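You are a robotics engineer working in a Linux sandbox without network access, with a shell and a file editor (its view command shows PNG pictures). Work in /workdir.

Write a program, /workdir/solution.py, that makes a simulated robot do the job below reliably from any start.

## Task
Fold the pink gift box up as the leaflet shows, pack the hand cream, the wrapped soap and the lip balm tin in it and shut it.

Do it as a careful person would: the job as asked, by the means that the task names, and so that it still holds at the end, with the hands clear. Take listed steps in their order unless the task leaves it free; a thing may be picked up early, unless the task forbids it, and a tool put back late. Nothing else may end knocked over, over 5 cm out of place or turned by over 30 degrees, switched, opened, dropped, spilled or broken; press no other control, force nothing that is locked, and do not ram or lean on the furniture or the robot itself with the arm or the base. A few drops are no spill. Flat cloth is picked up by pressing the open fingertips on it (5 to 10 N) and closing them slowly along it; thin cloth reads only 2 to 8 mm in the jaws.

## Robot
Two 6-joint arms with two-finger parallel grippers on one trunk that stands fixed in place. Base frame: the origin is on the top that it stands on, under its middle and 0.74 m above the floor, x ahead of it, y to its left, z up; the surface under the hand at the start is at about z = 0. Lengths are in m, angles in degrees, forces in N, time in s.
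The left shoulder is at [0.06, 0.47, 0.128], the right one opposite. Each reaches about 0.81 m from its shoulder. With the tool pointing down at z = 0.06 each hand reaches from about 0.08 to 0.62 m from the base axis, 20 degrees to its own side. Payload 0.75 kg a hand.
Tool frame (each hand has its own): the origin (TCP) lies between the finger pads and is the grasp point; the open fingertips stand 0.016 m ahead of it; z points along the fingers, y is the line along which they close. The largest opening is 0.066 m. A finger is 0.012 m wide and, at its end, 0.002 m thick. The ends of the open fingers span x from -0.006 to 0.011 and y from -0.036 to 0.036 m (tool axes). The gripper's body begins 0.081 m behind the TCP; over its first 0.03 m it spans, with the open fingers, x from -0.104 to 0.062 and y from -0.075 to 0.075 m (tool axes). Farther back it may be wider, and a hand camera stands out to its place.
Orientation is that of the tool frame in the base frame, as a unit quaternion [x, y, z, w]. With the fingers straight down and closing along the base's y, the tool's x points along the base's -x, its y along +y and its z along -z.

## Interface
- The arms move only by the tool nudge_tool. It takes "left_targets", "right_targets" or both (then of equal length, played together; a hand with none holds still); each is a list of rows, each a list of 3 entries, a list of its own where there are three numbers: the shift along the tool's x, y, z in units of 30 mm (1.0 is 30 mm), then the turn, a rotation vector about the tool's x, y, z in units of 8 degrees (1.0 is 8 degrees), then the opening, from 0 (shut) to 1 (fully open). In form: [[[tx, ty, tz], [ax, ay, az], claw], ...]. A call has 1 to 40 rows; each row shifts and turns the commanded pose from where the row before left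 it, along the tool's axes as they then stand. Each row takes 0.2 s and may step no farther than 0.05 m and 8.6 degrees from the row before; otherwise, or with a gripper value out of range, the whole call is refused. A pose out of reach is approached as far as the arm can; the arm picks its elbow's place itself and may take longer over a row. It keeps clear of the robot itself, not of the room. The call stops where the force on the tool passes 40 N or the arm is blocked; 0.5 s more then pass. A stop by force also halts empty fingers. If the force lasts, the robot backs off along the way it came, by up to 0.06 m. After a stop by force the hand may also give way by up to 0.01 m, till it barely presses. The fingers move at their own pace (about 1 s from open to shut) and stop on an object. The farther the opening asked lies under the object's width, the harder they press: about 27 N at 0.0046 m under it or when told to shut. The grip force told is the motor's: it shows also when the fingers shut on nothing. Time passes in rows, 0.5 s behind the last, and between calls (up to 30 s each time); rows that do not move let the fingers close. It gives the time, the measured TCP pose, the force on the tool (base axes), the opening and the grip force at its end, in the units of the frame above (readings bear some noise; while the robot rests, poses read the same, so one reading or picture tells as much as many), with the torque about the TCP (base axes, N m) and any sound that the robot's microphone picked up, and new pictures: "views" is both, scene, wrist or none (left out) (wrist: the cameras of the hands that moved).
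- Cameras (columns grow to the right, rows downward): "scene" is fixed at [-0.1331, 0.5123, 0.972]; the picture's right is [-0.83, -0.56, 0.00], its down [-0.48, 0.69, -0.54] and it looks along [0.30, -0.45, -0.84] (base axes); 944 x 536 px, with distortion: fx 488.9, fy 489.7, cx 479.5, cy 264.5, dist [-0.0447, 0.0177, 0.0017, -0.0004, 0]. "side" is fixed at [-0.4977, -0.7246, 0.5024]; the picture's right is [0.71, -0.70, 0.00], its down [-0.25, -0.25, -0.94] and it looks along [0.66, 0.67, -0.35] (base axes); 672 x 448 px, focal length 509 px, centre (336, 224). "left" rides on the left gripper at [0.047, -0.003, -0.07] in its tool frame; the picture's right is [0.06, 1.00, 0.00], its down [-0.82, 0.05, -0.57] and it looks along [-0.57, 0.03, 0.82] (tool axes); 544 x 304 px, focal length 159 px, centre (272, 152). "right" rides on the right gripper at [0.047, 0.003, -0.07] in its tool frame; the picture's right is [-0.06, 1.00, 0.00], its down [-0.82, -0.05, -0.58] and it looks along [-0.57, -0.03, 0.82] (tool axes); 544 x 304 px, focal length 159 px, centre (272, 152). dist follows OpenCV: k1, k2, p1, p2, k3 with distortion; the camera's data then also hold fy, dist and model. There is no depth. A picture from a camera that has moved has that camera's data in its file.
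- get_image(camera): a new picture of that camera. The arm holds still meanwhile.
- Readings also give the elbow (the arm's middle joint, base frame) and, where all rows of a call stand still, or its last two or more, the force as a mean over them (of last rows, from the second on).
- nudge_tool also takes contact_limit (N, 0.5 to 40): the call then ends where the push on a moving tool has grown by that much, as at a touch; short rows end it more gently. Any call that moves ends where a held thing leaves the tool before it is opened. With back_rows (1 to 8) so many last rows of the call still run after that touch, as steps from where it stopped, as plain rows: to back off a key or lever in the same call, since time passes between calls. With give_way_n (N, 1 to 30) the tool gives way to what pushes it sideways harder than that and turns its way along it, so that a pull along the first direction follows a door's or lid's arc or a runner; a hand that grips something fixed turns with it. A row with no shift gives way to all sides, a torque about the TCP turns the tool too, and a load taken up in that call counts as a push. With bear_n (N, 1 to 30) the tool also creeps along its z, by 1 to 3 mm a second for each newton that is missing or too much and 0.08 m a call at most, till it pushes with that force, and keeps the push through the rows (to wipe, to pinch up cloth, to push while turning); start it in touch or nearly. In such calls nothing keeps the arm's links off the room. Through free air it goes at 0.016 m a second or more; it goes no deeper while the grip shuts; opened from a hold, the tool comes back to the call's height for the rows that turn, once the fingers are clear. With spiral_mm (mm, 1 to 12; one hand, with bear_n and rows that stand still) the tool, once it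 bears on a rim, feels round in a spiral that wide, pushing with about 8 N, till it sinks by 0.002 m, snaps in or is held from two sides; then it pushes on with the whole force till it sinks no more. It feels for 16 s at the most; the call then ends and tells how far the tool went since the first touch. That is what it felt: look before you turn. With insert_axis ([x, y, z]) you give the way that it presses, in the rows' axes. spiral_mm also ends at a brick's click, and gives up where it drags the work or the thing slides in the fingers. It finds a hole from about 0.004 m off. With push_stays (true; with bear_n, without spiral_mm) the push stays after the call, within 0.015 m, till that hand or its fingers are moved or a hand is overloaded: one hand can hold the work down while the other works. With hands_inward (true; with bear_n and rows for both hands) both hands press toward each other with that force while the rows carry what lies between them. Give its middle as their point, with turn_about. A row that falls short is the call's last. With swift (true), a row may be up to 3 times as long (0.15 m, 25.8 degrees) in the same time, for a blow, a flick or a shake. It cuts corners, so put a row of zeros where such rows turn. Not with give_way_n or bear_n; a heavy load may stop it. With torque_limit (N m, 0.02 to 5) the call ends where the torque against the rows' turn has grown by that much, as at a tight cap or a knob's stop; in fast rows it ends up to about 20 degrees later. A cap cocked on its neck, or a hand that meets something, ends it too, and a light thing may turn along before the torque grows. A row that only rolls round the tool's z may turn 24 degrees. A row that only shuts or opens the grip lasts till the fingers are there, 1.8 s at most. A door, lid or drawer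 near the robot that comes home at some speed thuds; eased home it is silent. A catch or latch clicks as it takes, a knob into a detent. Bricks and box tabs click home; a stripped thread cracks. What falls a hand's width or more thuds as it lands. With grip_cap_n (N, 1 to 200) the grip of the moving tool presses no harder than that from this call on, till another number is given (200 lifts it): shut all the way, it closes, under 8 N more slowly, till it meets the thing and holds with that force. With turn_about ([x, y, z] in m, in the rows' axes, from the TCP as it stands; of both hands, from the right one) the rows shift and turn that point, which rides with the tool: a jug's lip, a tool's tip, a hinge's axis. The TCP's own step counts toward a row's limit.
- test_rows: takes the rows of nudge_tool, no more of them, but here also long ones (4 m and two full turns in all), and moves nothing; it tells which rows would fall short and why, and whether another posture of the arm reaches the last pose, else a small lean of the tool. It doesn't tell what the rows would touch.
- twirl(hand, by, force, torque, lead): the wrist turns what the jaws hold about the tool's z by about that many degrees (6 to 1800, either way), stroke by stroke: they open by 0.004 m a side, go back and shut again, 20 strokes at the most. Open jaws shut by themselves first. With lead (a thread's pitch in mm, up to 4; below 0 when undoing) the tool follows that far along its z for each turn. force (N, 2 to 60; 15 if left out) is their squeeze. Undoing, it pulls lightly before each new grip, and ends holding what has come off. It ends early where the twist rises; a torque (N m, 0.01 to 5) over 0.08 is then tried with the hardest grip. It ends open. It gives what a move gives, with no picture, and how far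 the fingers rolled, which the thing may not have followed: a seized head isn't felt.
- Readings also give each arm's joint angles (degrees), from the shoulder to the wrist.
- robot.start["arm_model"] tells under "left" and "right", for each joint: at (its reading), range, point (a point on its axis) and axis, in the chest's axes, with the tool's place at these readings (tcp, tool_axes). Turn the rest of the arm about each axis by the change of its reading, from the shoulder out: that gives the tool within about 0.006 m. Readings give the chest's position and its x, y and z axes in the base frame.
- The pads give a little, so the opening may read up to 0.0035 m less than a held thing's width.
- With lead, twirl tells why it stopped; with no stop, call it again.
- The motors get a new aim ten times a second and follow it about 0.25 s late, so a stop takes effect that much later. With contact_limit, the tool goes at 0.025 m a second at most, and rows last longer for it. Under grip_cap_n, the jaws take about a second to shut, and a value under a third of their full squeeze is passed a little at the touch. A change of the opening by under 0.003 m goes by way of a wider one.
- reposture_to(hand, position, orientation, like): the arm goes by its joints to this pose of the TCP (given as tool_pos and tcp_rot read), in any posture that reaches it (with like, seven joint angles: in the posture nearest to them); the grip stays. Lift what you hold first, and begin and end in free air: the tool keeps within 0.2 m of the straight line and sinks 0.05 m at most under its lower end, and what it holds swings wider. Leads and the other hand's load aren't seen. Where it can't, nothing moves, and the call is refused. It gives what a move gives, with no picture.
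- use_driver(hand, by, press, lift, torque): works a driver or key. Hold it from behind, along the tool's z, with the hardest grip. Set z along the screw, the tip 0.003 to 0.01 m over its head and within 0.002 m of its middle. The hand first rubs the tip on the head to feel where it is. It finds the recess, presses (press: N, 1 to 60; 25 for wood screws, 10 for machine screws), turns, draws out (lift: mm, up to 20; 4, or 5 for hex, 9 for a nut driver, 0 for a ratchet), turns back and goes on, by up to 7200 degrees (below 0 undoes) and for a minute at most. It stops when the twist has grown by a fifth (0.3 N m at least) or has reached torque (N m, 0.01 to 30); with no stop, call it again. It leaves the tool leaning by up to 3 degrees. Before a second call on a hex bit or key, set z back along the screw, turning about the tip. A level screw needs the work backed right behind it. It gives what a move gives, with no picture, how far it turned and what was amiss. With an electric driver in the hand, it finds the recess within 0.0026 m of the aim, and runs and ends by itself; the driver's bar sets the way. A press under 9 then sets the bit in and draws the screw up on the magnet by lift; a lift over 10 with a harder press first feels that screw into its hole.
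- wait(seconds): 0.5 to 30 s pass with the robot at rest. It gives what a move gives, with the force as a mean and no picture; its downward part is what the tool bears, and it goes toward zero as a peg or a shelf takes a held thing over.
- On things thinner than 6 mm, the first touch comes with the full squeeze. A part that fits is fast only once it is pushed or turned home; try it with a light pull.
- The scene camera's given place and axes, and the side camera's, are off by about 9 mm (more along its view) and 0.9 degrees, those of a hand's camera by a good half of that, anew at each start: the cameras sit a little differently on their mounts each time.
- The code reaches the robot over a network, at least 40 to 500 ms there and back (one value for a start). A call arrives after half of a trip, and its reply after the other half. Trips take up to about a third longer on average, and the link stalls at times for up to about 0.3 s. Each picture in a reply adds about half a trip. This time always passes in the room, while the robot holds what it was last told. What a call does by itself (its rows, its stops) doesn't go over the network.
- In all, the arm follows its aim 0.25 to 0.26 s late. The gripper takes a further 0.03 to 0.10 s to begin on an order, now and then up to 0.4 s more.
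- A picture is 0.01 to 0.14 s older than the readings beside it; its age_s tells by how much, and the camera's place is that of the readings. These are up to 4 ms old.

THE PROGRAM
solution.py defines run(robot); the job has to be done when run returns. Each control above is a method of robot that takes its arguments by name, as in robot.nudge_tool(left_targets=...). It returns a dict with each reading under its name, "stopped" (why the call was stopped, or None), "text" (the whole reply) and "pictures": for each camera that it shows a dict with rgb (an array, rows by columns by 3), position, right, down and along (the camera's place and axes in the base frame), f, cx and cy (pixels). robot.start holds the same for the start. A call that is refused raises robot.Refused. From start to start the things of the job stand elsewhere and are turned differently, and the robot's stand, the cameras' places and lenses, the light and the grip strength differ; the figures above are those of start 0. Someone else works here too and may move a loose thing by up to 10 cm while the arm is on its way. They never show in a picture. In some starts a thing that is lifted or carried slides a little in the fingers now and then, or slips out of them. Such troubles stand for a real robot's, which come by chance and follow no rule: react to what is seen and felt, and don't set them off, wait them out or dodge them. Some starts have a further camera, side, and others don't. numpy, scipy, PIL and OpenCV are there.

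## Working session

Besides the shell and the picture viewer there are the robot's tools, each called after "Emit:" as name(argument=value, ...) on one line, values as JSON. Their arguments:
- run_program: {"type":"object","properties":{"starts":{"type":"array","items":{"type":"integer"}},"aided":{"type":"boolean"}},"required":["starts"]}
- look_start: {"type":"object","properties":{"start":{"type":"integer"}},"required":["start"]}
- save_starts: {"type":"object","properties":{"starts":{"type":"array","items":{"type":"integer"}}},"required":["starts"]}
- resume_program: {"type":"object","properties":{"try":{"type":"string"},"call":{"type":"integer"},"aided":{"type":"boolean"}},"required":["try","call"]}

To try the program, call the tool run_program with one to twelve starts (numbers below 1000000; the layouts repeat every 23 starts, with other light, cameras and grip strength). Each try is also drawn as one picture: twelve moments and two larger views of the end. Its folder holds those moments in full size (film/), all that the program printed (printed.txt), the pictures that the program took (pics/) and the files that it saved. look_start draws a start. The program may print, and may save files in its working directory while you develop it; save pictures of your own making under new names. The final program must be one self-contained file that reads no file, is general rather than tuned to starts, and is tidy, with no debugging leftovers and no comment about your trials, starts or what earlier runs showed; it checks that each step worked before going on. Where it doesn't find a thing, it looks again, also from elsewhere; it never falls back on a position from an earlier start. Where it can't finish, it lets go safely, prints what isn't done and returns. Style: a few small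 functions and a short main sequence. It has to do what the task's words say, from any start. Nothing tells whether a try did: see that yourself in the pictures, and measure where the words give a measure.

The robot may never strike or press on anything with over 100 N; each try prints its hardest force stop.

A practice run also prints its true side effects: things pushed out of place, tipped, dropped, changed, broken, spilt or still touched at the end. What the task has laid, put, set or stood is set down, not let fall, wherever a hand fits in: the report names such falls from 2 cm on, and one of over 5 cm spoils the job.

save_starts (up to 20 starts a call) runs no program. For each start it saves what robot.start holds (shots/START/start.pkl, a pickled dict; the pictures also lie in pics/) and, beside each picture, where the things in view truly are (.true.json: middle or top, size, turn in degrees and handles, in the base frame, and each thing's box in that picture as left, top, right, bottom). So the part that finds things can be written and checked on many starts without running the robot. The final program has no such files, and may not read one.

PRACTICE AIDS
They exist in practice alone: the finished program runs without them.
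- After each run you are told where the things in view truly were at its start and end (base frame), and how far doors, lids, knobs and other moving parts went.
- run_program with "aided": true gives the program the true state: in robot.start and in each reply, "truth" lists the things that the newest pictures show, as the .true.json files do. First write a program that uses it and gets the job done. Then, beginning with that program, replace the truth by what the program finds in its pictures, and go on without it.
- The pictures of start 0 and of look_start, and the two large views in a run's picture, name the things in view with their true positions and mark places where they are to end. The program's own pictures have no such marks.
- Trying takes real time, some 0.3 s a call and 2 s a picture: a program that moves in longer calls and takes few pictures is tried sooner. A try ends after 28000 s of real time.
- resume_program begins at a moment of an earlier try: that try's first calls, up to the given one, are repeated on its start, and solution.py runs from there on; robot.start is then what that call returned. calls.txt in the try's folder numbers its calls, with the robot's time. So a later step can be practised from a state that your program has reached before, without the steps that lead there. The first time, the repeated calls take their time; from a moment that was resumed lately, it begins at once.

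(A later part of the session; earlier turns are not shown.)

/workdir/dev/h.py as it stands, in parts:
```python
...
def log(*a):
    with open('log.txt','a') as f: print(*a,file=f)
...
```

```bash
cd /workdir; cat dev/j0.py; cat dev/e1.py; cat dev/h.py
```

```text
class Job:
    def __init__(s,robot):
        s.robot=Spy(robot); s.arms=Arms(s.robot)
        if robot.start['time']:
            for k,v in pickle.load(open(statefile(robot.start['time']),'rb'))[0][4][2].items(): TRUTH.setdefault(k,v)
        s.update()
        s.pole=1 if s.R[0,0]<0 else -1
        s.F,s.B=(s.arms.left,s.arms.right)[::s.pole]
        s.F.room_behind=65; s.F.offsets=vec(0.6,-0.2,0.3,-0.6,1.0,0.9); s.B.offsets=vec(-1.5,-0.4,0.1,2.9,1.2,-2.5)
        for a in (s.F,s.B): a.restart(a.aim.gap)
        s.done=None
        if robot.start['time']==0:
            for a in (s.F,s.B): s.arms.anchor(a)
        else:
            st=pickle.load(open(statefile(robot.start['time']),'rb'))
            for a,d in zip((s.F,s.B),st): a.sent,a.wanted,a.lead=d[:3]; a.aim=Pose(*d[3]); s.done,s.robot.n,T=d[4]
            for k,v in T.items(): TRUTH.setdefault(k,v)
            s.update()
    def mark(s,tag):
        os.makedirs('state',exist_ok=True); log('MARK',tag,'call',s.robot.n,'t',s.arms.reply['time'],angles(s.robot.last))
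        pickle.dump([(a.sent,a.wanted,a.lead,(a.aim.tips,a.aim.axes,a.aim.gap,a.aim.force),(tag,s.robot.n,TRUTH)) for a in (s.F,s.B)],open('state/%.1f.pkl'%s.arms.reply['time'],'wb'))
        pickle.dump(({k:v for k,v in s.arms.reply.items() if k!='pictures'},TRUTH),open('state/%s.rep'%tag,'wb'))
    def update(s):
        b=TRUTH['inside']; s.c=vec(*b['top'][:2],0)*1000; s.R=rot(Z,b['yaw'])
    def pic(s,*cams):
        for c in cams or ('scene',): s.robot.get_image(camera=c)
        s.update()
    def pose(s,at,down,across,gap=0,force=(0,0,0),finger=0):
        z=unit(down); y=unit(vec(*across)-z*(z@across)); 
        return Pose(s.c+s.R@(vec(*at)+finger*y*gap/2),s.R@np.column_stack([np.cross(y,z),y,z]),gap,s.R@vec(*force))
    def follow(s,start,way):
        out=[]
        for p in way:
            start=p if p.axes[:,1]@start.axes[:,1]+p.axes[:,0]@start.axes[:,0]>0 else p.half_turned(); out.append(start)
        return out
    def go(s,arm,*way,pace=10): s.arms.move({arm:s.follow(arm.aim,way)},pace)
    def both(s,fw,bw,pace=10): s.arms.move({s.F:s.follow(s.F.aim,fw),s.B:s.follow(s.B.aim,bw)},pace)
    def travel(s,arm,goal,height=90,eye=None):
        if goal.axes[:,0]@s.R@(s.end(arm)*Y+0.3*s.pole*X if eye is None else eye)<0: goal=goal.half_turned()
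        a=arm.aim.shifted(Z*max(0,height-arm.aim.tips[2])); b=goal.shifted(Z*max(0,height-goal.tips[2]))
        qa,qb=arm.joints(a),arm.joints(b); way=[arm.aim.shifted(0*Z),a]
        for t in (1/3,2/3):
            p=a.toward(b,t); p.axes=chain(arm.side,qa+t*(qb-qa)+arm.offsets)[1]; way.append(p)
        s.arms.move({arm:way+[b,goal]},30)
    def show(s,tag,arm):
        w=s.R.T@(arm.aim.tips-s.c); log(tag,'FB'[arm is s.B],'want',w,'err',s.R.T@(arm.actual().tips-s.c)-w,'w %.1f'%arm.width,'F',s.R.T@arm.force,angles(s.robot.last))
    def end(s,arm): return 1 if arm is s.B else -1
    def hold(s,arm,x,y,lean=35,force=18,z=3):
        d=(0,-s.end(arm)*sin(lean),-cos(lean)); z+=5*sin(lean)
        s.travel(arm,s.pose((x,y,z+20),d,X),110)
        s.go(arm,s.pose((x,y,z+1),d,X),s.pose((x,y,z),d,X,0,(0,0,-force)),pace=6); s.show('hold',arm); s.update()
    def braced(s,arm,*way,pace=10,part=0.5):
        o=s.B if arm is s.F else s.F; h=o.aim
        s.arms.move({arm:s.follow(arm.aim,way),o:[Pose(h.tips,h.axes,h.gap,h.force*Z-part*p.force*vec(1,1,0)) for p in way]},pace)
    def drag(s,c,yaw,ys=(-110,170)):
        P=lambda z,f:[s.pose((0,y,z),(0,-np.clip(y/400,-.25,.25),-1),X,0,(0,0,-f)) for y in ys]
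        for a,p in zip((s.F,s.B),P(25,0)): s.travel(a,p,90)
        s.both(*zip(P(5,0),P(4,8)),pace=6)
        for k in range(3):
            s.update()
            if k: s.both(*zip([a.aim.shifted(8*Z) for a in (s.F,s.B)],P(12,0),P(5,0),P(4,8)),pace=6)
            s.update(); c0,y0=s.c,np.degrees(np.arctan2(s.R[1,0],s.R[0,0])); dy=(yaw-y0+180)%360-180; W=[]
            log('drag miss',(c0-c)[:2],dy)
            if np.linalg.norm(c-c0)<5 and abs(dy)<2.5: break
            for t in np.linspace(0,1,5):
                s.c,s.R=c0+t*(c-c0),rot(Z,y0+t*dy); W.append(P(4,8))
            for u,v in zip(W,W[1:]):
                for p,q in zip(u,v): p.force=q.force=4.5*unit(q.tips-p.tips)-8*Z
            s.both(*zip(*W),pace=6)
        s.both(*zip(P(5,0),P(40,0)),pace=8); s.update(); s.show('drag',s.F)
    def edge(s,o,out):
        def at(r,a,push=0,z=0,fold=0,gap=66,lean=30,finger=1):
            d=out*cos(a)+Z*sin(a); up=Z*cos(a)-out*sin(a)
            return s.pose(vec(*o,z)+s.fix+r*d,-out*sin(lean)-Z*cos(lean),Z*sin(lean)-out*cos(lean),gap,fold*up-push*d,finger)
        return at
    fix=np.zeros(3)
    def miss(s,arm): return s.R.T@(arm.actual().tips-arm.aim.tips)
    def sweep(s,o,out,w,deep=11):
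        def at(a,fold=0,off=0,z=0):
            lean=np.interp(a,(60,120),(20,48)); gap=np.interp(a,(45,110),(66,30))
            d=out*cos(a)+Z*sin(a); up=Z*cos(a)-out*sin(a); down=-out*sin(lean)-Z*cos(lean)
            p=vec(*o,1.5+z)+w*d-1.5*up+deep*(down if a+lean<90 else -d)+off*out
            return s.pose(p,down,Z*sin(lean)-out*cos(lean),gap,fold*up,1)
        return at
    def wedge(s,arm,name,o,out,w,to=45,P=12,eye=None):
        k=abs(out[0]); z=1; f=200/w
        def at(a,fold=0,push=0,off=-1,above=0):
            d=out*cos(a)+Z*sin(a); up=Z*cos(a)-out*sin(a)
            return s.pose(vec(*o,1.5+z+above)+w*d-1.5*up+(off+2)*out,0.07*out-Z-0.21*k*Y,out+0.09*k*Y,0,fold*up-push*d)
        s.travel(arm,at(0,off=8,above=20),80,eye)
        for _ in range(4):
            s.update(); z=1
            s.go(arm,at(0,off=7,above=6),at(0,-5,off=7),pace=5); s.show(' dn',arm); z+=arm.settle()
            s.braced(arm,at(0,-9,4,7),at(0,-9,4),at(0,-9,P),pace=3); s.show(' in',arm)
            s.braced(arm,at(0,0,P),*[at(a,f*min(1,a/15),P) for a in np.linspace(0,to,5)[1:]],pace=4); s.show(' lift',arm)
            s.braced(arm,at(to),at(to-10,off=15),at(10,off=12)); s.show(' free',arm)
            if TRUTH[name]['now']>8: return
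        raise Failed('no lift')
    def overfold(s,arm,o,out,w,to,start=True):
        at=s.sweep(o,out,w); f=160/w
        if start: s.update(); s.go(arm,at(17,off=14,z=20),at(17,off=12),pace=6)
        s.go(arm,*[at(a,f) for a in (17,30,45,65,90,110,130)],at(to,2*f),pace=6); s.robot.wait(seconds=12); s.show(' over',arm)
        s.go(arm,*[at(a) for a in (120,90,65)],at(65,z=50)); s.show(' free',arm); s.update()
    def home(s,arm,eye=None,y=None): e=s.end(arm); s.travel(arm,s.pose((0,y or 20+e*180,110),(0,-e*0.2,-1),X),80,eye)
    def side(s,sx):
        s.home(s.B); s.pic(s.B.side)
        s.hold(s.F,-sx*(45 if sx==s.pole else 35),45,force=24); o=(sx*81.5,64)
        s.wedge(s.B,'left side' if sx<0 else 'right side',o,sx*X,51); s.overfold(s.B,o,sx*X,51,150)
    def twist(s,arm,o,out,sense,r,z,to,back,start=0,above=30,shut=0):
        def at(a,gap,z=z,off=0):
            d=rot(Z,sense*a)@out; return s.pose(vec(*o,z)+r*d-off*sense*np.cross(Z,d),-Z,np.cross(Z,d),gap)
        way=[at(start,56,z+above,8),at(start,56,z,8),at(start,shut),at(start,shut),at(start,shut),*[at(a,shut) for a in np.linspace(start,to,9)[1:]]]
        ways=[s.follow(p,way) for p in (way[0],way[0].half_turned())]
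        way=min(ways,key=lambda w:abs(np.unwrap([arm.joints(p)[5] for p in w],period=360)).max())
        s.travel(arm,way[0],z+above,s.R.T@way[0].axes[:,0]); s.go(arm,*way[1:5]); s.show(' grip',arm)
        s.go(arm,*way[5:],way[-1],way[-1]); s.robot.wait(seconds=8); s.show(' twist',arm)
        s.go(arm,*[at(a,shut) for a in np.linspace(to,back,4)[1:]],at(back,24),at(back,24),at(back,24,z+above)); s.show(' free',arm); s.update()
    def ear(s,arm,sx):
        e=s.end(arm); s.update(); s.twist(arm,(sx*87,e*83.2-1.6),e*Y,e*sx,32,38,153,90)
    def front(s):
        F=s.F; o=(0,-88.2); s.wedge(F,'front wall',o,-Y,108,45,P=9); at=s.sweep(o,-Y,108,18)
        s.go(F,at(11,off=14,z=20),at(11,off=12),*[at(a,1.5) for a in (11,25,45,65,80,90)],pace=8); s.show(' up',F)
    def roll(s):
        F=s.F; s.update(); top=s.edge((0,-83),-Y); way=[]
        for p in (20,45,70,90,110,130,150,165):
            lean=np.interp(p,(90,160),(30,0)); gap=min(66,(40*sin(p)+10)/cos(lean))
            way.append(top(40,90+p,z=52,fold=3,gap=gap,lean=lean,finger=-1))
        s.go(F,*way,pace=5); s.show(' rolled',F)
        s.go(F,*[s.pose((0,-84.8,17),-Z,Y,0)]*4); s.show(' pinch',F)
        s.go(F,*[s.pose((0,-84.8,17),-Z,Y,0,-18*Z)]*7); s.show(' push',F)
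        h=s.arms.heard
        for _ in range(6):
            if 'click' not in h: h+=s.robot.wait(seconds=1.5)['text']; s.show(' wait',F)
        s.go(F,s.pose((0,-84.8,18),-Z,Y,0),*[s.pose((0,-84.8,19),-Z,Y,30)]*2,s.pose((0,-84.8,80),-Z,Y,30)); s.show(' off',F)
    def wing(s,sx):
        s.home(s.B,y=350); s.pic(s.B.side); s.hold(s.F,-sx*38,190,lean=28,force=24); o=(sx*77,230)
        s.wedge(s.B,'left lid wing' if sx<0 else 'right lid wing',o,sx*X,43,P=14); s.overfold(s.B,o,sx*X,43,160)
    def ajar(s):
        B=s.B; s.home(B,y=350); s.hold(s.F,0,10,lean=25,force=14); sx=-s.pole; s.pic(s.F.side)
        at=lambda a,gap,z=0:s.pose(vec(sx*71,85,z)+rot(X,a)@vec(0,160,29),(sx*0.2,0,-1),X,gap)
        s.travel(B,at(0,40,40)); s.go(B,at(0,40),*[at(0,0)]*3,at(15,0),at(30,0),at(42,0)); s.robot.wait(seconds=6); s.show(' ajar',B)
        s.go(B,at(15,0),at(15,30),at(15,30),at(15,30,50)); s.show(' free',B); s.update()
    def flap(s):
        o=(0,299); at=s.sweep(o,Y,43); B=s.B; u=lambda y,z:s.pose((0,y,z),(0,-sin(38),-cos(38)),Y,66,finger=-1)
        s.travel(B,u(375,50),130,X*s.pole); s.go(B,u(350,5),u(332,4)); s.pic(B.side); s.show(' under',B)
        s.hold(s.F,0,168,lean=28,force=24); s.pic(B.side); s.show(' down',B)
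        s.overfold(B,o,Y,43,144,False)
        s.home(B,y=350); s.home(s.F,y=-10); s.pic(B.side,s.F.side); s.show(' up',B)
    def lid(s):
        s.hold(s.F,0,-10,lean=25,force=16); B=s.B; o=(0,85)
        def at(a,off=0):
            d=Y*cos(a)+Z*sin(a); up=Z*cos(a)-Y*sin(a); down=unit((0,-1,-1))
            return s.pose(vec(0,85+off,1.5)+214*d-1.5*up+25*(down if a<35 else -d),down,X,0,up)
        s.travel(B,at(8,40)); s.go(B,*[at(a) for a in (8,25,40,55,70,80,90)]); s.robot.wait(seconds=10); s.show(' lid',B)
        s.go(B,*[at(a) for a in (75,60,45,35)]); s.show(' free',B); s.pic()
    def shut(s):
        B=s.B; s.home(B,y=370); h=s.F.aim; s.go(s.F,Pose(h.tips,h.axes,0,-8*Z),Pose(h.tips+s.R@vec(0,90,0),h.axes,0,-8*Z+s.R@vec(0,4,0))); s.pic(s.F.side); P=lambda z,f:s.pose((0,-84,z),(0,sin(42),-cos(42)),Y,0,-f*Z); s.travel(s.F,P(75,0),90,X*s.pole); s.go(s.F,P(56,0),P(55,10),pace=6)
        def at(a,r=135,f=1):
            b=min(a,90); d=Y*cos(a)+Z*sin(a); up=Z*cos(a)-Y*sin(a); lean=np.interp(a,(90,170),(55,20))
            return s.pose(vec(0,85+50.9*cos(b),1.5+50.9*sin(b))+r*d-3*up,(0,-sin(lean),-cos(lean)),X,0,f*up)
        s.go(B,*[at(a) for a in (35,55,70,85,100,115)]); s.show(' shut',B)
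        for a in (130,145,158): s.go(B,at(a,r=120),pace=6); s.show(' shut%d'%a,B)
        F=s.F; s.pic('scene')
        def fl(a,phi,f=0,off=0):
            d=Y*cos(a)+Z*sin(a); u=Y*cos(a+phi)+Z*sin(a+phi)
            return s.pose(vec(0,85-6-off,52.4)+163*d+24*u,(0,sin(42),-cos(42)),Y,0,f*Y)
        s.go(B,at(158,r=90)); s.update()
        s.go(F,P(58,0),fl(158,87,off=12)); s.go(F,fl(158,115,3),pace=4); s.pic('scene'); s.show(' tuck',F)
        s.both([fl(169,112,3)],[at(169,r=90,f=2)],pace=4); s.pic('scene'); s.show(' tuck',F)
        s.go(F,fl(169,90,off=20)); s.show(' off',F)
        s.go(B,at(180,r=90,f=12),pace=4); s.robot.wait(seconds=8); s.pic('scene',B.side); s.show(' press',B)
        s.go(B,*[at(a,r=90,f=0) for a in (180,170,160,140)]); s.pic('scene'); s.show(' free',B); s.pic(B.side); s.show(' free',B)
def run(robot):
    j=Job(robot)
    def dragged():
        j.travel(j.B,j.pose((0,200,200),-Z,X),200); j.travel(j.F,j.pose((0,-150,200),-Z,X),200); j.pic('left')
        j.drag(vec(165,-75*j.pole,0),90+90*j.pole)
    def side1(): j.side(-j.pole)
    def side2(): j.home(j.B); j.home(j.F); j.drag(vec(200,-55*j.pole,0),90+90*j.pole); j.side(j.pole)
    def backears():
        j.home(j.B); j.home(j.F); j.hold(j.F,0,-110,force=12); j.pic('right')
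        for sx in (j.pole,-j.pole): j.ear(j.B,sx)
    def ears():
        j.home(j.F); j.pic('left'); j.hold(j.B,0,115,force=12)
        for sx in (j.pole,-j.pole): j.ear(j.F,sx)
    def frontup(): j.home(j.F); j.hold(j.B,0,50); j.front()
    def rolled(): j.roll()
    def moved(): j.home(j.F); j.home(j.B); j.drag(vec(176,66*j.pole,0),90+90*j.pole,(-20,230))
    def wings():
        for sx in (j.pole,-j.pole): j.wing(sx)
    def ajar(): j.ajar()
    def flap(): j.flap()
    def lid(): j.lid()
    def shut(): j.shut()
    steps=[dragged,side1,side2,backears,ears,frontup,rolled,moved,wings,ajar,flap,lid,shut]
    names=[f.__name__ for f in steps]
    try:
      for f in steps[names.index(j.done)+1 if j.done else 0:]: f(); j.mark(f.__name__)
    except Failed as e: log('FAILED',e)
    j.pic()
# ---- dev harness
import pickle,os
np.set_printoptions(precision=1,suppress=True,linewidth=200)
def log(*a):
    with open('log.txt','a') as f: print(*a,file=f)
TRUTH={}
def statefile(t): return '/workdir/dev/state/'+min((f for f in os.listdir('/workdir/dev/state') if f.endswith('pkl')),key=lambda f:abs(float(f[:-4])-t))
def things(r):
    T={t['name'].replace('pink gift box','').strip() or 'box':t for t in r.get('truth',[])}; TRUTH.update(T); return T
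def angles(r):
    T=things(r)
    o=' '.join(''.join(w[0] for w in k.split()).upper()+'=%.0f'%t['now'] for k,t in sorted(T.items()) if 'now' in t and abs(t['now'])>1.4)
    if 'box' in T: o+=' box %s'%([round(v*1000) for v in T['box']['centre']]+[round(T['box']['yaw']),T['box']['tilt']])
    return o
class Spy:
    def __init__(s,robot): s.r=robot; s.start=robot.start; s.Refused=robot.Refused; s.n=0; s.last=robot.start; things(s.last)
    def __getattr__(s,k):
        def f(**kw):
            r=getattr(s.r,k)(**kw); s.n+=1; s.last=r; things(r)
            for l in r['text'].split('\n'):
                if not l.startswith(('time','left_','right_','chest','stops so','hardest')) and k!='get_image' and 'picture' not in l and 'joints allow' not in l: log('   >',s.n,l[:200])
            return r
        return f
```

```bash
cd /workdir; cat dev/vis0.py; cat dev/an2.py; cat dry.py; cat mont.py; cat dev/ed.py; ls runs | tail -20; ls runs/060_start5 runs/060_start5/pics; ls shots/5 shots/5/pics
```

```text
import pickle,sys,numpy as np,cv2
from scipy.spatial.transform import Rotation as Rot
from scipy.optimize import least_squares
from scipy.ndimage import map_coordinates
A=np.array
np.set_printoptions(precision=1,suppress=True,linewidth=200)
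half=[(0,-196.5),(29,-196.5),(30,-200),(61,-200),(62,-196.5),(76.5,-196.5),(80,-146),(85,-145.5),(121,-145.5),(131.3,-126),(131.3,-85),(132.7,-85),(132.7,82),(131.3,82),(131.3,120.5),(121,139.5),(85,139.5),(88,146),(98,154),(110,171),(120,188.5),(120,276),(78,293),(72,299),(60.5,342),(0,342)]
poly=A(half+[(-x,y) for x,y in half[::-1]],float)
def samples():
    P=[];N=[]
    for a,b in zip(poly,np.roll(poly,-1,0)):
        l=np.linalg.norm(b-a)
        if l<9: continue
        t=(b-a)/l
        for s in np.arange(2.5,l-2,4): P.append([*(a+t*s),3]); N.append([t[1],-t[0],0])
    return A(P)/1000,A(N)
PTS,NRM=samples()
def pinkness(rgb):
    a=cv2.GaussianBlur(rgb.astype(np.float32),(0,0),0.7)+4
    return np.log(a[...,2]/a[...,1])+0.25*np.log(a[...,0]/a[...,1]), a
def proj(c,Rc,pc,P):
    d=(P-pc)@Rc; z=np.maximum(d[...,2:],1e-3)
    return d[...,:2]/z*c['f']+[c['cx']-0.5,c['cy']-0.5]
def fit(c,Rc,pc):
    k,a=pinkness(c['rgb'])
    ok=cv2.erode(np.uint8((a[...,0]>1.17*a[...,1])&(a[...,0]>60)),np.ones((3,3)))
    ok=cv2.erode(cv2.morphologyEx(np.uint8((a[...,0]>1.12*a[...,1])&(a[...,0]>60)),cv2.MORPH_CLOSE,np.ones((5,5))),np.ones((5,5))).astype(float)
    for rad in (20,14,8,4,3,2):
        u=proj(c,Rc,pc,PTS); T=np.cross(NRM,[0,0,1]); t=proj(c,Rc,pc,PTS+T*1e-3)-u; o=proj(c,Rc,pc,PTS+NRM*1e-3)-u
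        n=np.c_[t[:,1],-t[:,0]]; n/=np.linalg.norm(n,axis=1)[:,None]+1e-9; n*=np.sign((n*o).sum(1))[:,None]
        s=np.arange(-rad,rad+0.01,0.1 if rad<4 else 0.5); U=u[:,None]+n[:,None]*s[:,None]
        g=lambda im,U,order=1:map_coordinates(im,[U[...,1],U[...,0]],order=order,cval=0)
        G=(g(k,U-n[:,None]*1.2,3)-g(k,U+n[:,None]*1.2,3))*(g(ok,U)>0.5)*(U>3).all(-1)*(U<[541,301]).all(-1)
        j=G.argmax(1); good=(G.max(1)>0.15)&(((PTS-pc)@Rc)[:,2]>0.02)
        M=U[np.arange(len(j)),j][good]; nn=n[good]; P=PTS[good]
        f=lambda x:((proj(c,Rot.from_rotvec(x[:3]).as_matrix()@Rc,pc+x[3:]*0.2,P)-M)*nn).sum(1)
        if good.sum()<30: return None
        r=least_squares(f,np.zeros(6),loss='cauchy',f_scale=rad/6)
        Rc=Rot.from_rotvec(r.x[:3]).as_matrix()@Rc; pc=pc+r.x[3:]*0.2
    return Rc,pc,good.sum(),np.median(abs(r.fun)),P,M,nn
if __name__=='__main__':
    st,LOG=pickle.load(open(sys.argv[1],'rb')); out=[]
    for i,(n,p,R,r) in enumerate(LOG):
        if n not in r['pictures']: continue
        c=r['pictures'][n]; b=[t for t in r['truth'] if t['name'].endswith('inside')]
        if not b: continue
        b=b[0]; Rb=Rot.from_euler('z',b['yaw'],degrees=True).as_matrix(); pb=A(b['top'])*[1,1,0]
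        Rc=Rb.T@np.c_[c['right'],c['down'],c['along']]; pc=Rb.T@(c['position']-pb)
        o=fit(c,Rc,pc)
        if o is None: continue
        Rm=Rot.from_quat(r[n+'_tcp_rot']).as_matrix(); tip=Rb.T@(A(r[n+'_tool_pos'])+Rm@[0,0,0.016]-pb)
        tt=o[0]@Rc.T@(tip-pc)+o[1]
        out.append((n,r[n+'_joint angles'],A(r[n+'_tool_pos']),Rm,{k:v for k,v in c.items() if k!='rgb'},Rb,pb,o))
        if len(out)%2: print(i,n,o[2],round(o[3],2),'dtip',Rb@(tt-tip)*1000,'drot(tool)',np.degrees(Rm.T@Rb@Rot.from_matrix(o[0]@Rc.T).as_rotvec()),r[n+'_joint angles'],b['top'][:2])
    pickle.dump(out,open(sys.argv[1]+'.fit','wb'))
import sys; sys.path.insert(0,'dev')
from vis0 import *
def rv(a,t): return Rot.from_rotvec(A(a,float)*t).as_matrix()
AX=A([[0,0,1],[0,1,0],[0,1,0],[1,0,0],[0,1,0],[1,0,0]],float)
LK=A([[0,0,0],[0.05955,0,0.3],[0.2,0,0],[0.1,0,0],[0.1047,0,0],[0.095,0,0]])
END=A([[0,0,1],[0,1,0],[-1,0,0]],float)
def toq(n,j):
    q=np.radians(A(j)[[0,1,3,4,5,6]]-[0,0,90,0,0,0])
    return q*([-1,1,1,-1,1,-1] if n=='left' else 1)
def fk(n,q):
    p=A([0.06,0.47 if n=='left' else -0.47,0.128]); R=np.eye(3); P=[];W=[]
    for i in range(6):
        P.append(p);W.append(R@AX[i]); R=R@rv(AX[i],q[i]); p=p+R@LK[i]
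    return p,R@END,A(P),A(W)
def grav(P,W,p):
    ms=[(1,0.8,(P[1]+P[2])/2),(2,0.8,(P[2]+P[4])/2),(4,0.9,P[4]*0.6+p*0.4)]
    return A([sum(m*np.cross(c-P[i],[0,0,-9.8])@W[i] for k,m,c in ms if k>=i) for i in range(6)])
if __name__=='__main__':
  for f in sys.argv[1:]:
    D=pickle.load(open(f+'.fit','rb'))
    e=A([fk(d[0],toq(d[0],d[1]))[0]-d[2] for d in D]); print('fk',e.mean(0)*1000,e.std(0)*1000)
    keys=sorted({tuple(d[6]) for d in D})
    K=[]
    for d in D:
        p,R,P,W=fk(d[0],toq(d[0],d[1])); K.append((P,W,grav(P,W,p)))
    for mode in (0,1,2,3):
        def res(x,full=False):
            out=[]
            for d,(P,W,g) in zip(D,K):
                n,j,p,R,c,Rb,pb,o=d; y=x[:24] if n=='left' else x[24:48]; b=x[48:].reshape(-1,3)[keys.index(tuple(pb))]
                dq=y[6:12]*(mode>0)+y[12:18]*g*(mode>1)/3+y[18:24]*np.tanh(g*10)*(mode>2)
                dq=np.radians(dq); w=dq@W; dp=dq@np.cross(W,p-P)
                Rc=np.c_[c['right'],c['down'],c['along']]; Rm=rv(np.radians(y[:3]),1)@R.T@Rc; pm=R.T@(c['position']-p)+y[3:6]/1000
                Rb2=rv([0,0,1],np.radians(b[2]))@Rb; pb2=pb+[b[0]/1000,b[1]/1000,0]
                Rt=Rb2@o[0]@Rm.T; pt=Rb2@o[1]+pb2-Rt@pm
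                out.append(np.r_[(pt-p-dp)*1000,3*np.degrees(Rot.from_matrix(Rt@R.T).as_rotvec()-w)])
            if full: return A(out)
            return np.r_[np.ravel(out),x[:48]*np.tile(np.r_[[.3]*3,[.1]*3,[.7]*6,[1]*12],2),x[48:]*3]
        r=least_squares(res,np.zeros(48+3*len(keys)),loss='soft_l1',max_nfev=8)
        E=res(r.x,True); print(mode,'res',np.median(abs(E),0)*1.48,E.std(0))
        for y in (r.x[:24],r.x[24:48]): print('   mount',y[:6],'off',y[6:12],'comp',y[12:18],'lash',y[18:24])
# dry run of solution.py on an ideal robot: dry.py START | dry.py TAG
import sys,pickle,json,runpy,os,copy,numpy as np,shutil
from scipy.spatial.transform import Rotation as Ro
a=sys.argv[1]; SEEN=set()
if a.isdigit():
    st=pickle.load(open(f'shots/{a}/start.pkl','rb')); t=json.load(open(f'shots/{a}/pics/000_scene.true.json'))
    st['truth']=t if isinstance(t,list) else t['things']
else:
    st,T=pickle.load(open(f'dev/state/{a}.rep','rb')); st['truth']=list(T.values())
from scipy.spatial import cKDTree
import inspect
def boxp(*r): return np.stack(np.meshgrid(*[np.linspace(a,b,int((b-a)/14)+2) for a,b in r]),-1).reshape(-1,3)
BODY=np.vstack([boxp((-40,25),(-75,75),(-111,-81)),boxp((-104,0),(-23,23),(-135,-85)),boxp((25,62),(-13,13),(-100,-62)),boxp((-30,30),(-30,30),(-225,-111))])
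def hand(p,Q,c):
    f=[(x*(5+d*0.33)+2.5,sg*(c*33+t*(2+d*0.42)),16-d) for d in (0,15,30,45,60) for x in (-1,1) for sg in (-1,1) for t in (0,1)]
    return p*1000+Q.apply(np.vstack([BODY,f]))
def clear(H):
    P=np.vstack(H); pole=np.hypot(P[:,0]+0.36*np.maximum(P[:,2]-45,0),P[:,1])-np.where(P[:,2]<28,47,np.where(P[:,2]<75,32,20))
    return dict(hands=cKDTree(H[0]).query(H[1])[0].min(),pole=pole.min(),leaflet=np.where((abs(P[:,1]+10)<275)&(P[:,2]<270),(330+0.73*P[:,2]-P[:,0])*0.8,99).min(),table=min(h[:len(BODY),2].min() for h in H))
class R:
    class Refused(Exception): pass
    def __init__(s): s.start=st; s.r=dict(st); s.r['text']=''; s.r['stopped']=None; s.n=0
    def out(s):
        s.n+=1
        for t in s.r['truth']:
            if 'now' in t: t['now']=20
        return dict(s.r)
    def put(s,c,yaw):
        for t in s.r['truth']:
            if t['name'].endswith('inside'): t['top']=list(c/1000); t['yaw']=yaw
    def get_image(s,**k): return s.out()
    def wait(s,**k): return s.out()
    def reposture_to(s,hand,position,orientation): s.r[hand+'_tool_pos']=position; s.r[hand+'_tcp_rot']=orientation; return s.out()
    def nudge_tool(s,**k):
        S={h:[np.array(s.r[h+'_tool_pos']),Ro.from_quat(s.r[h+'_tcp_rot']),s.r[h+'_grip_width']/0.066] for h in ('left','right')}; low={}
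        for i in range(max(len(k.get(h+'_targets',[])) for h in S)):
            for h,(p,Q,c) in S.items():
                if h+'_targets' in k: d,w,c=k[h+'_targets'][i]; S[h]=[p+Q.apply(d)*0.03,Q*Ro.from_rotvec(np.radians(w)*8),c]
            H=[hand(*v) for v in S.values()]
            for n,v in clear(H).items():
                if n=='hands' and v<low.get(n,999): pt=H[1][cKDTree(H[0]).query(H[1])[0].argmin()]; info=[Q.inv().apply(pt-p*1000).round() for p,Q,c in S.values()]
                low[n]=min(low.get(n,999),v)
        for h,(p,Q,c) in S.items(): s.r[h+'_tool_pos']=list(p); s.r[h+'_tcp_rot']=list(Q.as_quat()); s.r[h+'_grip_width']=c*0.066
        bad={n:round(v) for n,v in low.items() if v<(20 if n=='hands' else 5)}
        where='>'.join(f'{f.function}:{f.lineno}' for f in inspect.stack()[::-1] if 'solution' in f.filename and f.function not in('f','play','move','go'))
        if bad and where not in SEEN: SEEN.add(where); print('NEAR',bad,where,*(info if 'hands' in bad else []))
        s.r['time']+=0.5+0.2*max(len(k.get(h+'_targets',[])) for h in ('left','right')); return s.out()
shutil.rmtree('/tmp/dry',ignore_errors=True); os.makedirs('/tmp/dry'); os.chdir('/tmp/dry'); r=R()
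try: G=runpy.run_path('/workdir/solution.py'); G['STIFFNESS']*=1 if len(sys.argv)>2 else 1000; D=G['Job'].drag; G['Job'].drag=lambda j,c,yaw,*a:(D(j,c,yaw,*a),r.put(c,yaw),j.pic()); G['run'](r); print('dry ok',r.n,'calls',round(r.r['time']),'s')
except Exception:
    import traceback; print(''.join(traceback.format_exc().splitlines(True)[-14:]).replace('~','').replace('^','')); sys.exit(1)
import sys,cv2,numpy as np,glob,os
# usage: mont.py cols scale files...
cols=int(sys.argv[1]); sc=float(sys.argv[2]); fs=sys.argv[3:]
crop=os.environ.get('CROP')
ims=[]
for f in fs:
    a=cv2.imread(f)
    if crop:
        x0,y0,x1,y1=map(int,crop.split(',')); a=a[y0:y1,x0:x1]
    a=cv2.resize(a,None,fx=sc,fy=sc,interpolation=cv2.INTER_CUBIC if sc>1 else cv2.INTER_AREA)
    g=float(os.environ.get('GAMMA',0.75)); a=(255*(a/255.)**g).astype(np.uint8)
    cv2.putText(a,os.path.basename(f)[:-4],(3,14),0,0.5,(0,255,255),1); ims.append(a)
h=max(a.shape[0] for a in ims); w=max(a.shape[1] for a in ims)
ims=[cv2.copyMakeBorder(a,0,h-a.shape[0],0,w-a.shape[1],0) for a in ims]
while len(ims)%cols: ims.append(ims[0]*0)
cv2.imwrite('/workdir/t.png',np.vstack([np.hstack(ims[i:i+cols]) for i in range(0,len(ims),cols)]))
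class Ed:
    def __init__(s,f): s.f=f; s.t=open(f).read()
    def __enter__(s): return s
    def __exit__(s,*a):
        if not a[0]: open(s.f,'w').write(s.t)
    def sub(s,a,b):
        assert a in s.t,a
        s.t=s.t.replace(a,b)
    def span(s,a,b,new):
        i=s.t.index(a); j=s.t.index(b,i+1) if b else len(s.t); s.t=s.t[:i]+new+s.t[j:]
041_start5
042_start5
043_start5
044_start5
045_start5
046_start5
047_start5
048_start5
049_start5
050_start5
051_start5
052_start5
053_start5
054_start5
055_start5
056_start5
057_start5
058_start5
059_start5
060_start5
runs/060_start5:
calls.txt
film
film.png
log.txt
pics
printed.txt
solution.py
state

runs/060_start5/pics:
209_scene.json
209_scene.png
212_left.json
212_left.png
219_scene.json
219_scene.png
223_scene.json
223_scene.png
225_scene.json
225_scene.png
229_scene.json
229_scene.png
230_right.json
230_right.png
232_scene.json
232_scene.png
233_right.json
233_right.png
234_scene.json
234_scene.png
shots/5:
pics
start.pkl

shots/5/pics:
000_left.json
000_left.png
000_left.true.json
000_right.json
000_right.png
000_right.true.json
000_scene.json
000_scene.png
000_scene.true.json
000_side.json
000_side.png
000_side.true.json
```

```bash
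cd /workdir; cat shots/5/pics/*scene.true.json | head -c 5000; echo; cat shots/5/pics/*scene.json; python -c "
import pickle
s=pickle.load(open('shots/5/start.pkl','rb'))
print(s.keys())
for k,p in s['pictures'].items(): print(k,{a:(b if a!='rgb' else b.shape) for a,b in p.items()})
"
```

```text
{"time_s": 0.0, "things": [{"name": "pink gift box", "centre": [0.166, -0.078, 0.002], "size": [0.163, 0.173, 0.003], "yaw": -175.0, "tilt": 0, "foot_top_z": [0.0, 0.003], "box": [437, 181, 578, 294]}, {"name": "hand cream", "centre": [0.233, 0.257, 0.019], "size": [0.09, 0.03, 0.02], "yaw": -99.0, "tilt": 0, "foot_top_z": [0.009, 0.029], "box": [298, 318, 363, 374]}, {"name": "pink gift box inside", "top": [0.166, -0.079, 0.003], "size": [0.136, 0.136], "yaw": -175.0}, {"name": "wrapped soap", "centre": [0.16, 0.268, 0.019], "size": [0.07, 0.044, 0.019], "yaw": -99.0, "tilt": 0, "foot_top_z": [0.009, 0.028], "box": [332, 353, 390, 407]}, {"name": "lip balm tin", "centre": [0.085, 0.28, 0.019], "size": [0.053, 0.053, 0.019], "yaw": -99.0, "tilt": 0, "foot_top_z": [0.009, 0.028], "box": [374, 397, 414, 438]}, {"name": "pink gift box left front ear", "centre": [0.264, 0.043, 0.002], "handles": [[0.252, 0.065, 0.002]], "moves": "turns", "axis": [1.0, 0.08, 0.0], "pivot": [0.267, 0.014, 0.002], "now": -0.0, "shut_open": [90.0, 0.0], "box": [397, 232, 437, 270]}, {"name": "pink gift box left side", "centre": [0.273, -0.069, 0.002], "moves": "turns", "axis": [0.08, -1.0, 0.0], "pivot": [0.247, -0.071, 0.002], "now": -0.0, "shut_open": [90.0, 0.0], "box": [414, 171, 495, 245]}, {"name": "gift box leaflet", "centre": [0.501, 0.029, 0.133], "size": [0.42, 0.193, 0.265], "yaw": -83.0, "tilt": 0, "foot_top_z": [0.0, 0.265], "box": [152, -13, 433, 285]}, {"name": "pink gift box front wall",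 "centre": [0.157, 0.034, 0.002], "moves": "turns", "axis": [1.0, 0.08, 0.0], "pivot": [0.159, 0.009, 0.002], "now": -0.0, "shut_open": [90.0, 0.0], "box": [417, 246, 523, 318]}, {"name": "pink gift box wall top", "centre": [0.155, 0.063, 0.002], "moves": "turns", "axis": [1.0, 0.08, 0.0], "pivot": [0.155, 0.059, 0.002], "now": -0.0, "shut_open": [90.0, 0.0], "box": [417, 269, 502, 319]}, {"name": "pink gift box inner wall", "centre": [0.153, 0.091, 0.002], "handles": [[0.151, 0.108, 0.002]], "moves": "turns", "axis": [1.0, 0.08, 0.0], "pivot": [0.155, 0.066, 0.002], "now": -0.0, "shut_open": [90.0, 0.0], "box": [399, 271, 500, 342]}, {"name": "pink gift box left back ear", "centre": [0.282, -0.181, 0.002], "handles": [[0.273, -0.203, 0.002]], "moves": "turns", "axis": [-1.0, -0.08, 0.0], "pivot": [0.28, -0.152, 0.002], "now": 0.0, "shut_open": [90.0, 0.0], "box": [473, 154, 512, 182]}, {"name": "pink gift box back wall", "centre": [0.175, -0.19, 0.002], "moves": "turns", "axis": [-1.0, -0.08, 0.0], "pivot": [0.173, -0.164, 0.002], "now": -0.0, "shut_open": [90.0, 0.0], "box": [497, 164, 593, 222]}, {"name": "pink gift box right front ear", "centre": [0.05, 0.026, 0.002], "handles": [[0.053, 0.049, 0.002]], "moves": "turns", "axis": [1.0, 0.08, 0.0], "pivot": [0.052, -0.003, 0.002], "now": -0.0, "shut_open": [90.0, 0.0], "box": [504, 293, 533, 333]}, {"name": "pink gift box right side", "centre": [0.059, -0.086, 0.002], "moves": "turns", "axis": [-0.08, 1.0, 0.0], "pivot": [0.085, -0.084, 0.002], "now": -0.0, "shut_open": [90.0, 0.0], "box": [524, 223, 600, 297]}, {"name": "gift goods board", "centre": [0.158, 0.268, 0.005], "size": [0.14, 0.236, 0.009], "yaw": -99.0, "tilt": 0, "foot_top_z": [0.0, 0.009], "box": [277, 305, 453, 478]}]}
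{"position": [-0.2439, 0.5043, 0.8968], "right": [-0.7811, -0.6244, 0.0], "down": [-0.4992, 0.6244, -0.6007], "along": [0.3751, -0.4692, -0.7994], "f": 691.1, "cx": 479.5, "cy": 264.5, "fy": 692.3, "dist": [-0.0447, 0.0177, 0.0017, -0.0004, 0], "model": "radial", "age_s": 0.107}dict_keys(['stopped', 'text', 'time', 'left_tool_pos', 'left_tcp_rot', 'left_wrist_force', 'left_ft_torque', 'left_grip_width', 'left_finger_force', 'left_joint angles', 'left_elbow', 'right_tool_pos', 'right_tcp_rot', 'right_wrist_force', 'right_ft_torque', 'right_grip_width', 'right_finger_force', 'right_joint angles', 'right_elbow', 'chest position', 'chest axes', 'pictures', 'arm_model'])
scene {'position': array([-0.2439,  0.5043,  0.8968]), 'right': array([-0.7811, -0.6244,  0.    ]), 'down': array([-0.4992,  0.6244, -0.6007]), 'along': array([ 0.3751, -0.4692, -0.7994]), 'f': 691.1, 'cx': 479.5, 'cy': 264.5, 'fy': 692.3, 'dist': array([-0.0447,  0.0177,  0.0017, -0.0004,  0.    ]), 'model': 'radial', 'age_s': 0.107, 'rgb': (536, 944, 3)}
right {'position': array([0.2429, 0.0121, 0.2758]), 'right': array([ 0.0603,  0.9982, -0.0115]), 'down': array([ 0.8209, -0.043 ,  0.5695]), 'along': array([ 0.568 , -0.0437, -0.8219]), 'f': 159.3, 'cx': 272.0, 'cy': 152.0, 'age_s': 0.036, 'rgb': (304, 544, 3)}
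left {'position': array([0.2745, 0.4771, 0.3178]), 'right': array([-0.0579,  0.9983,  0.0028]), 'down': array([0.8213, 0.0461, 0.5687]), 'along': array([ 0.5677,  0.0352, -0.8225]), 'f': 159.3, 'cx': 272.0, 'cy': 152.0, 'age_s': 0.043, 'rgb': (304, 544, 3)}
side {'position': array([ 0.2854, -0.8885,  0.3302]), 'right': array([0.9905, 0.1372, 0.    ]), 'down': array([ 0.0418, -0.3015, -0.9526]), 'along': array([-0.1307,  0.9435, -0.3044]), 'f': 576.3, 'cx': 336.0, 'cy': 224.0, 'age_s': 0.078, 'rgb': (448, 672, 3)}
```

```bash
cd /workdir; GAMMA=1 python mont.py 2 1 shots/5/pics/000_scene.png runs/060_start5/pics/209_scene.png runs/060_start5/pics/212_left.png runs/060_start5/pics/233_right.png; ls runs/053_start5/pics runs/055_start5/pics runs/058_start5/pics runs/005_start5 | grep -v json | tr '\n' ' '
```

```text
runs/005_start5: calls.txt film film.png log.pkl log.pkl.fit pics printed.txt solution.py  runs/053_start5/pics: 017_right.png 046_right.png 067_right.png 084_left.png 119_scene.png 120_left.png 124_scene.png 125_left.png 142_right.png 156_right.png 179_right.png 182_right.png 189_right.png 197_scene.png 198_scene.png  runs/055_start5/pics: 142_right.png 152_right.png 158_right.png 168_right.png 174_right.png 184_right.png 188_right.png 189_scene.png 201_right.png 209_right.png 216_right.png 224_right.png 225_scene.png  runs/058_start5/pics: 187_right.png 191_right.png 198_right.png 199_left.png 207_scene.png 210_left.png 214_scene.png 
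```

View /workdir/t.png

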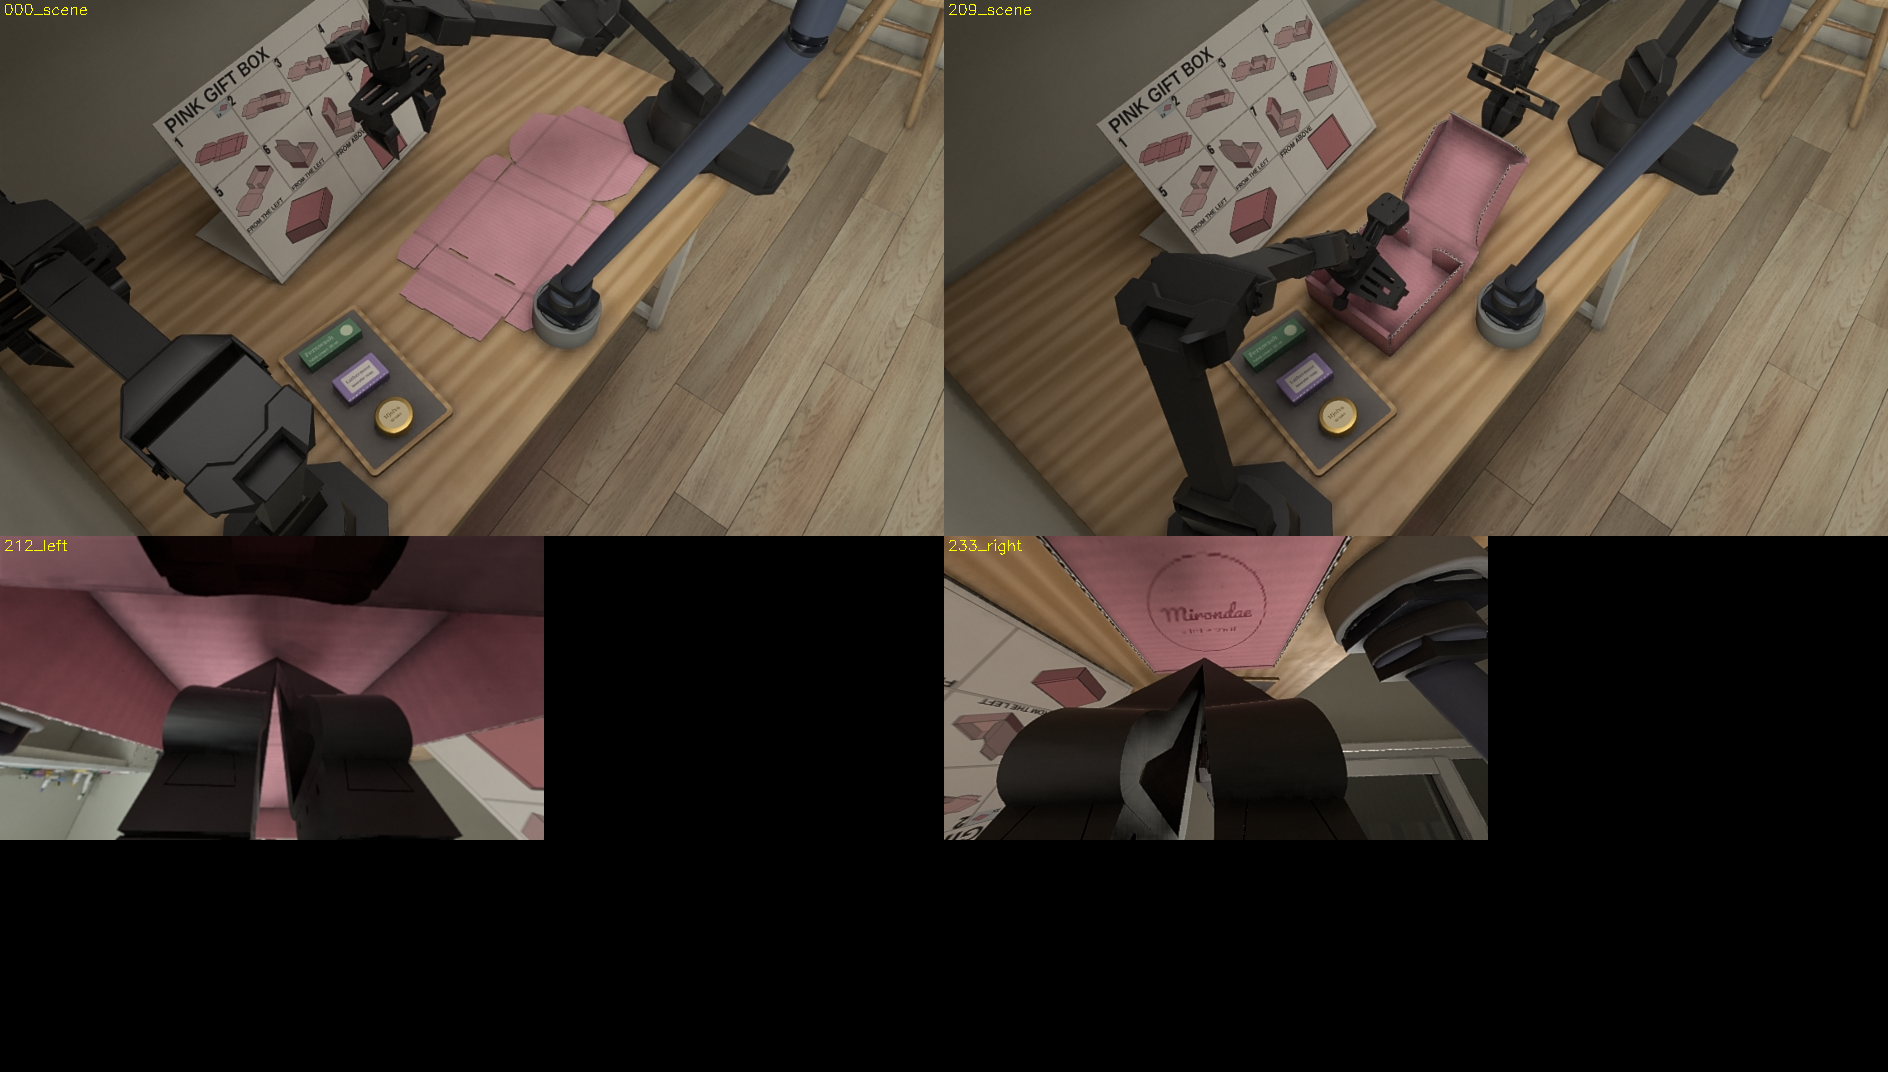

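```bash
cd /workdir; cat > dev/col.py <<'E'
import pickle,numpy as np,cv2,glob
H=np.zeros((400,400)); C=np.zeros((400,400,3))
for f in glob.glob('shots/*/start.pkl'):
    s=pickle.load(open(f,'rb'))
    for k,p in s['pictures'].items():
        if k=='side': continue
        a=cv2.GaussianBlur(p['rgb'].astype(np.float32),(0,0),1)+4; a=a[a.max(-1)>55]
        u=np.clip((np.log(a[:,0]/a[:,1])+0.9)*200,0,399).astype(int); v=np.clip((0.8-np.log(a[:,2]/a[:,1]))*160,0,399).astype(int)
        i=v*400+u; H+=np.bincount(i,minlength=160000).reshape(400,400)
        for c in range(3): C[...,c]+=np.bincount(i,a[:,c]/a.max(1),minlength=160000).reshape(400,400)
im=(C/np.maximum(H,1)[...,None]*(np.log1p(H)/np.log1p(H.max()))[...,None]**0.8*255).astype(np.uint8)[...,::-1]
im=cv2.resize(im,None,fx=2,fy=2,interpolation=0).copy()
for t in np.arange(-0.8,1.1,0.2): x=int((t+0.9)*400); im[::4,x]=200; cv2.putText(im,'%.1f'%t,(x,795),0,0.4,(255,255,255))
for t in np.arange(-1.6,0.8,0.2): y=int((0.8-t)*320); im[y,::4]=200; cv2.putText(im,'%.1f'%t,(0,y),0,0.4,(255,255,255))
cv2.imwrite('m0.png',im)
E
python dev/col.py; ls runs/005_start8/pics | grep png | tr '\n' ' '; GAMMA=0.8 python mont.py 3 1 $(ls runs/005_start8/pics/*.png | grep -v scene| sed -n '1p;5p;9p;20p;24p;28p') runs/053_start5/pics/0{17,46,67}_right.png runs/053_start5/pics/084_left.png runs/053_start5/pics/1{42,56}_right.png
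```

```text
000_left.png 000_right.png 000_scene.png 000_side.png 005_left.png 008_left.png 010_left.png 013_left.png 015_left.png 018_left.png 020_left.png 023_left.png 025_left.png 028_left.png 030_left.png 033_left.png 035_left.png 039_left.png 042_left.png 045_left.png 047_left.png 050_left.png 053_left.png 055_left.png 058_left.png 060_left.png 063_left.png 065_left.png 068_left.png 071_left.png 076_right.png 079_right.png 082_right.png 084_right.png 087_right.png 089_right.png 092_right.png 094_right.png 097_right.png 099_right.png 101_right.png 104_right.png 107_right.png 111_right.png 113_right.png 115_right.png 118_right.png 120_right.png 122_right.png 125_right.png 127_right.png 129_right.png 132_right.png 134_right.png 136_right.png 139_right.png 
```

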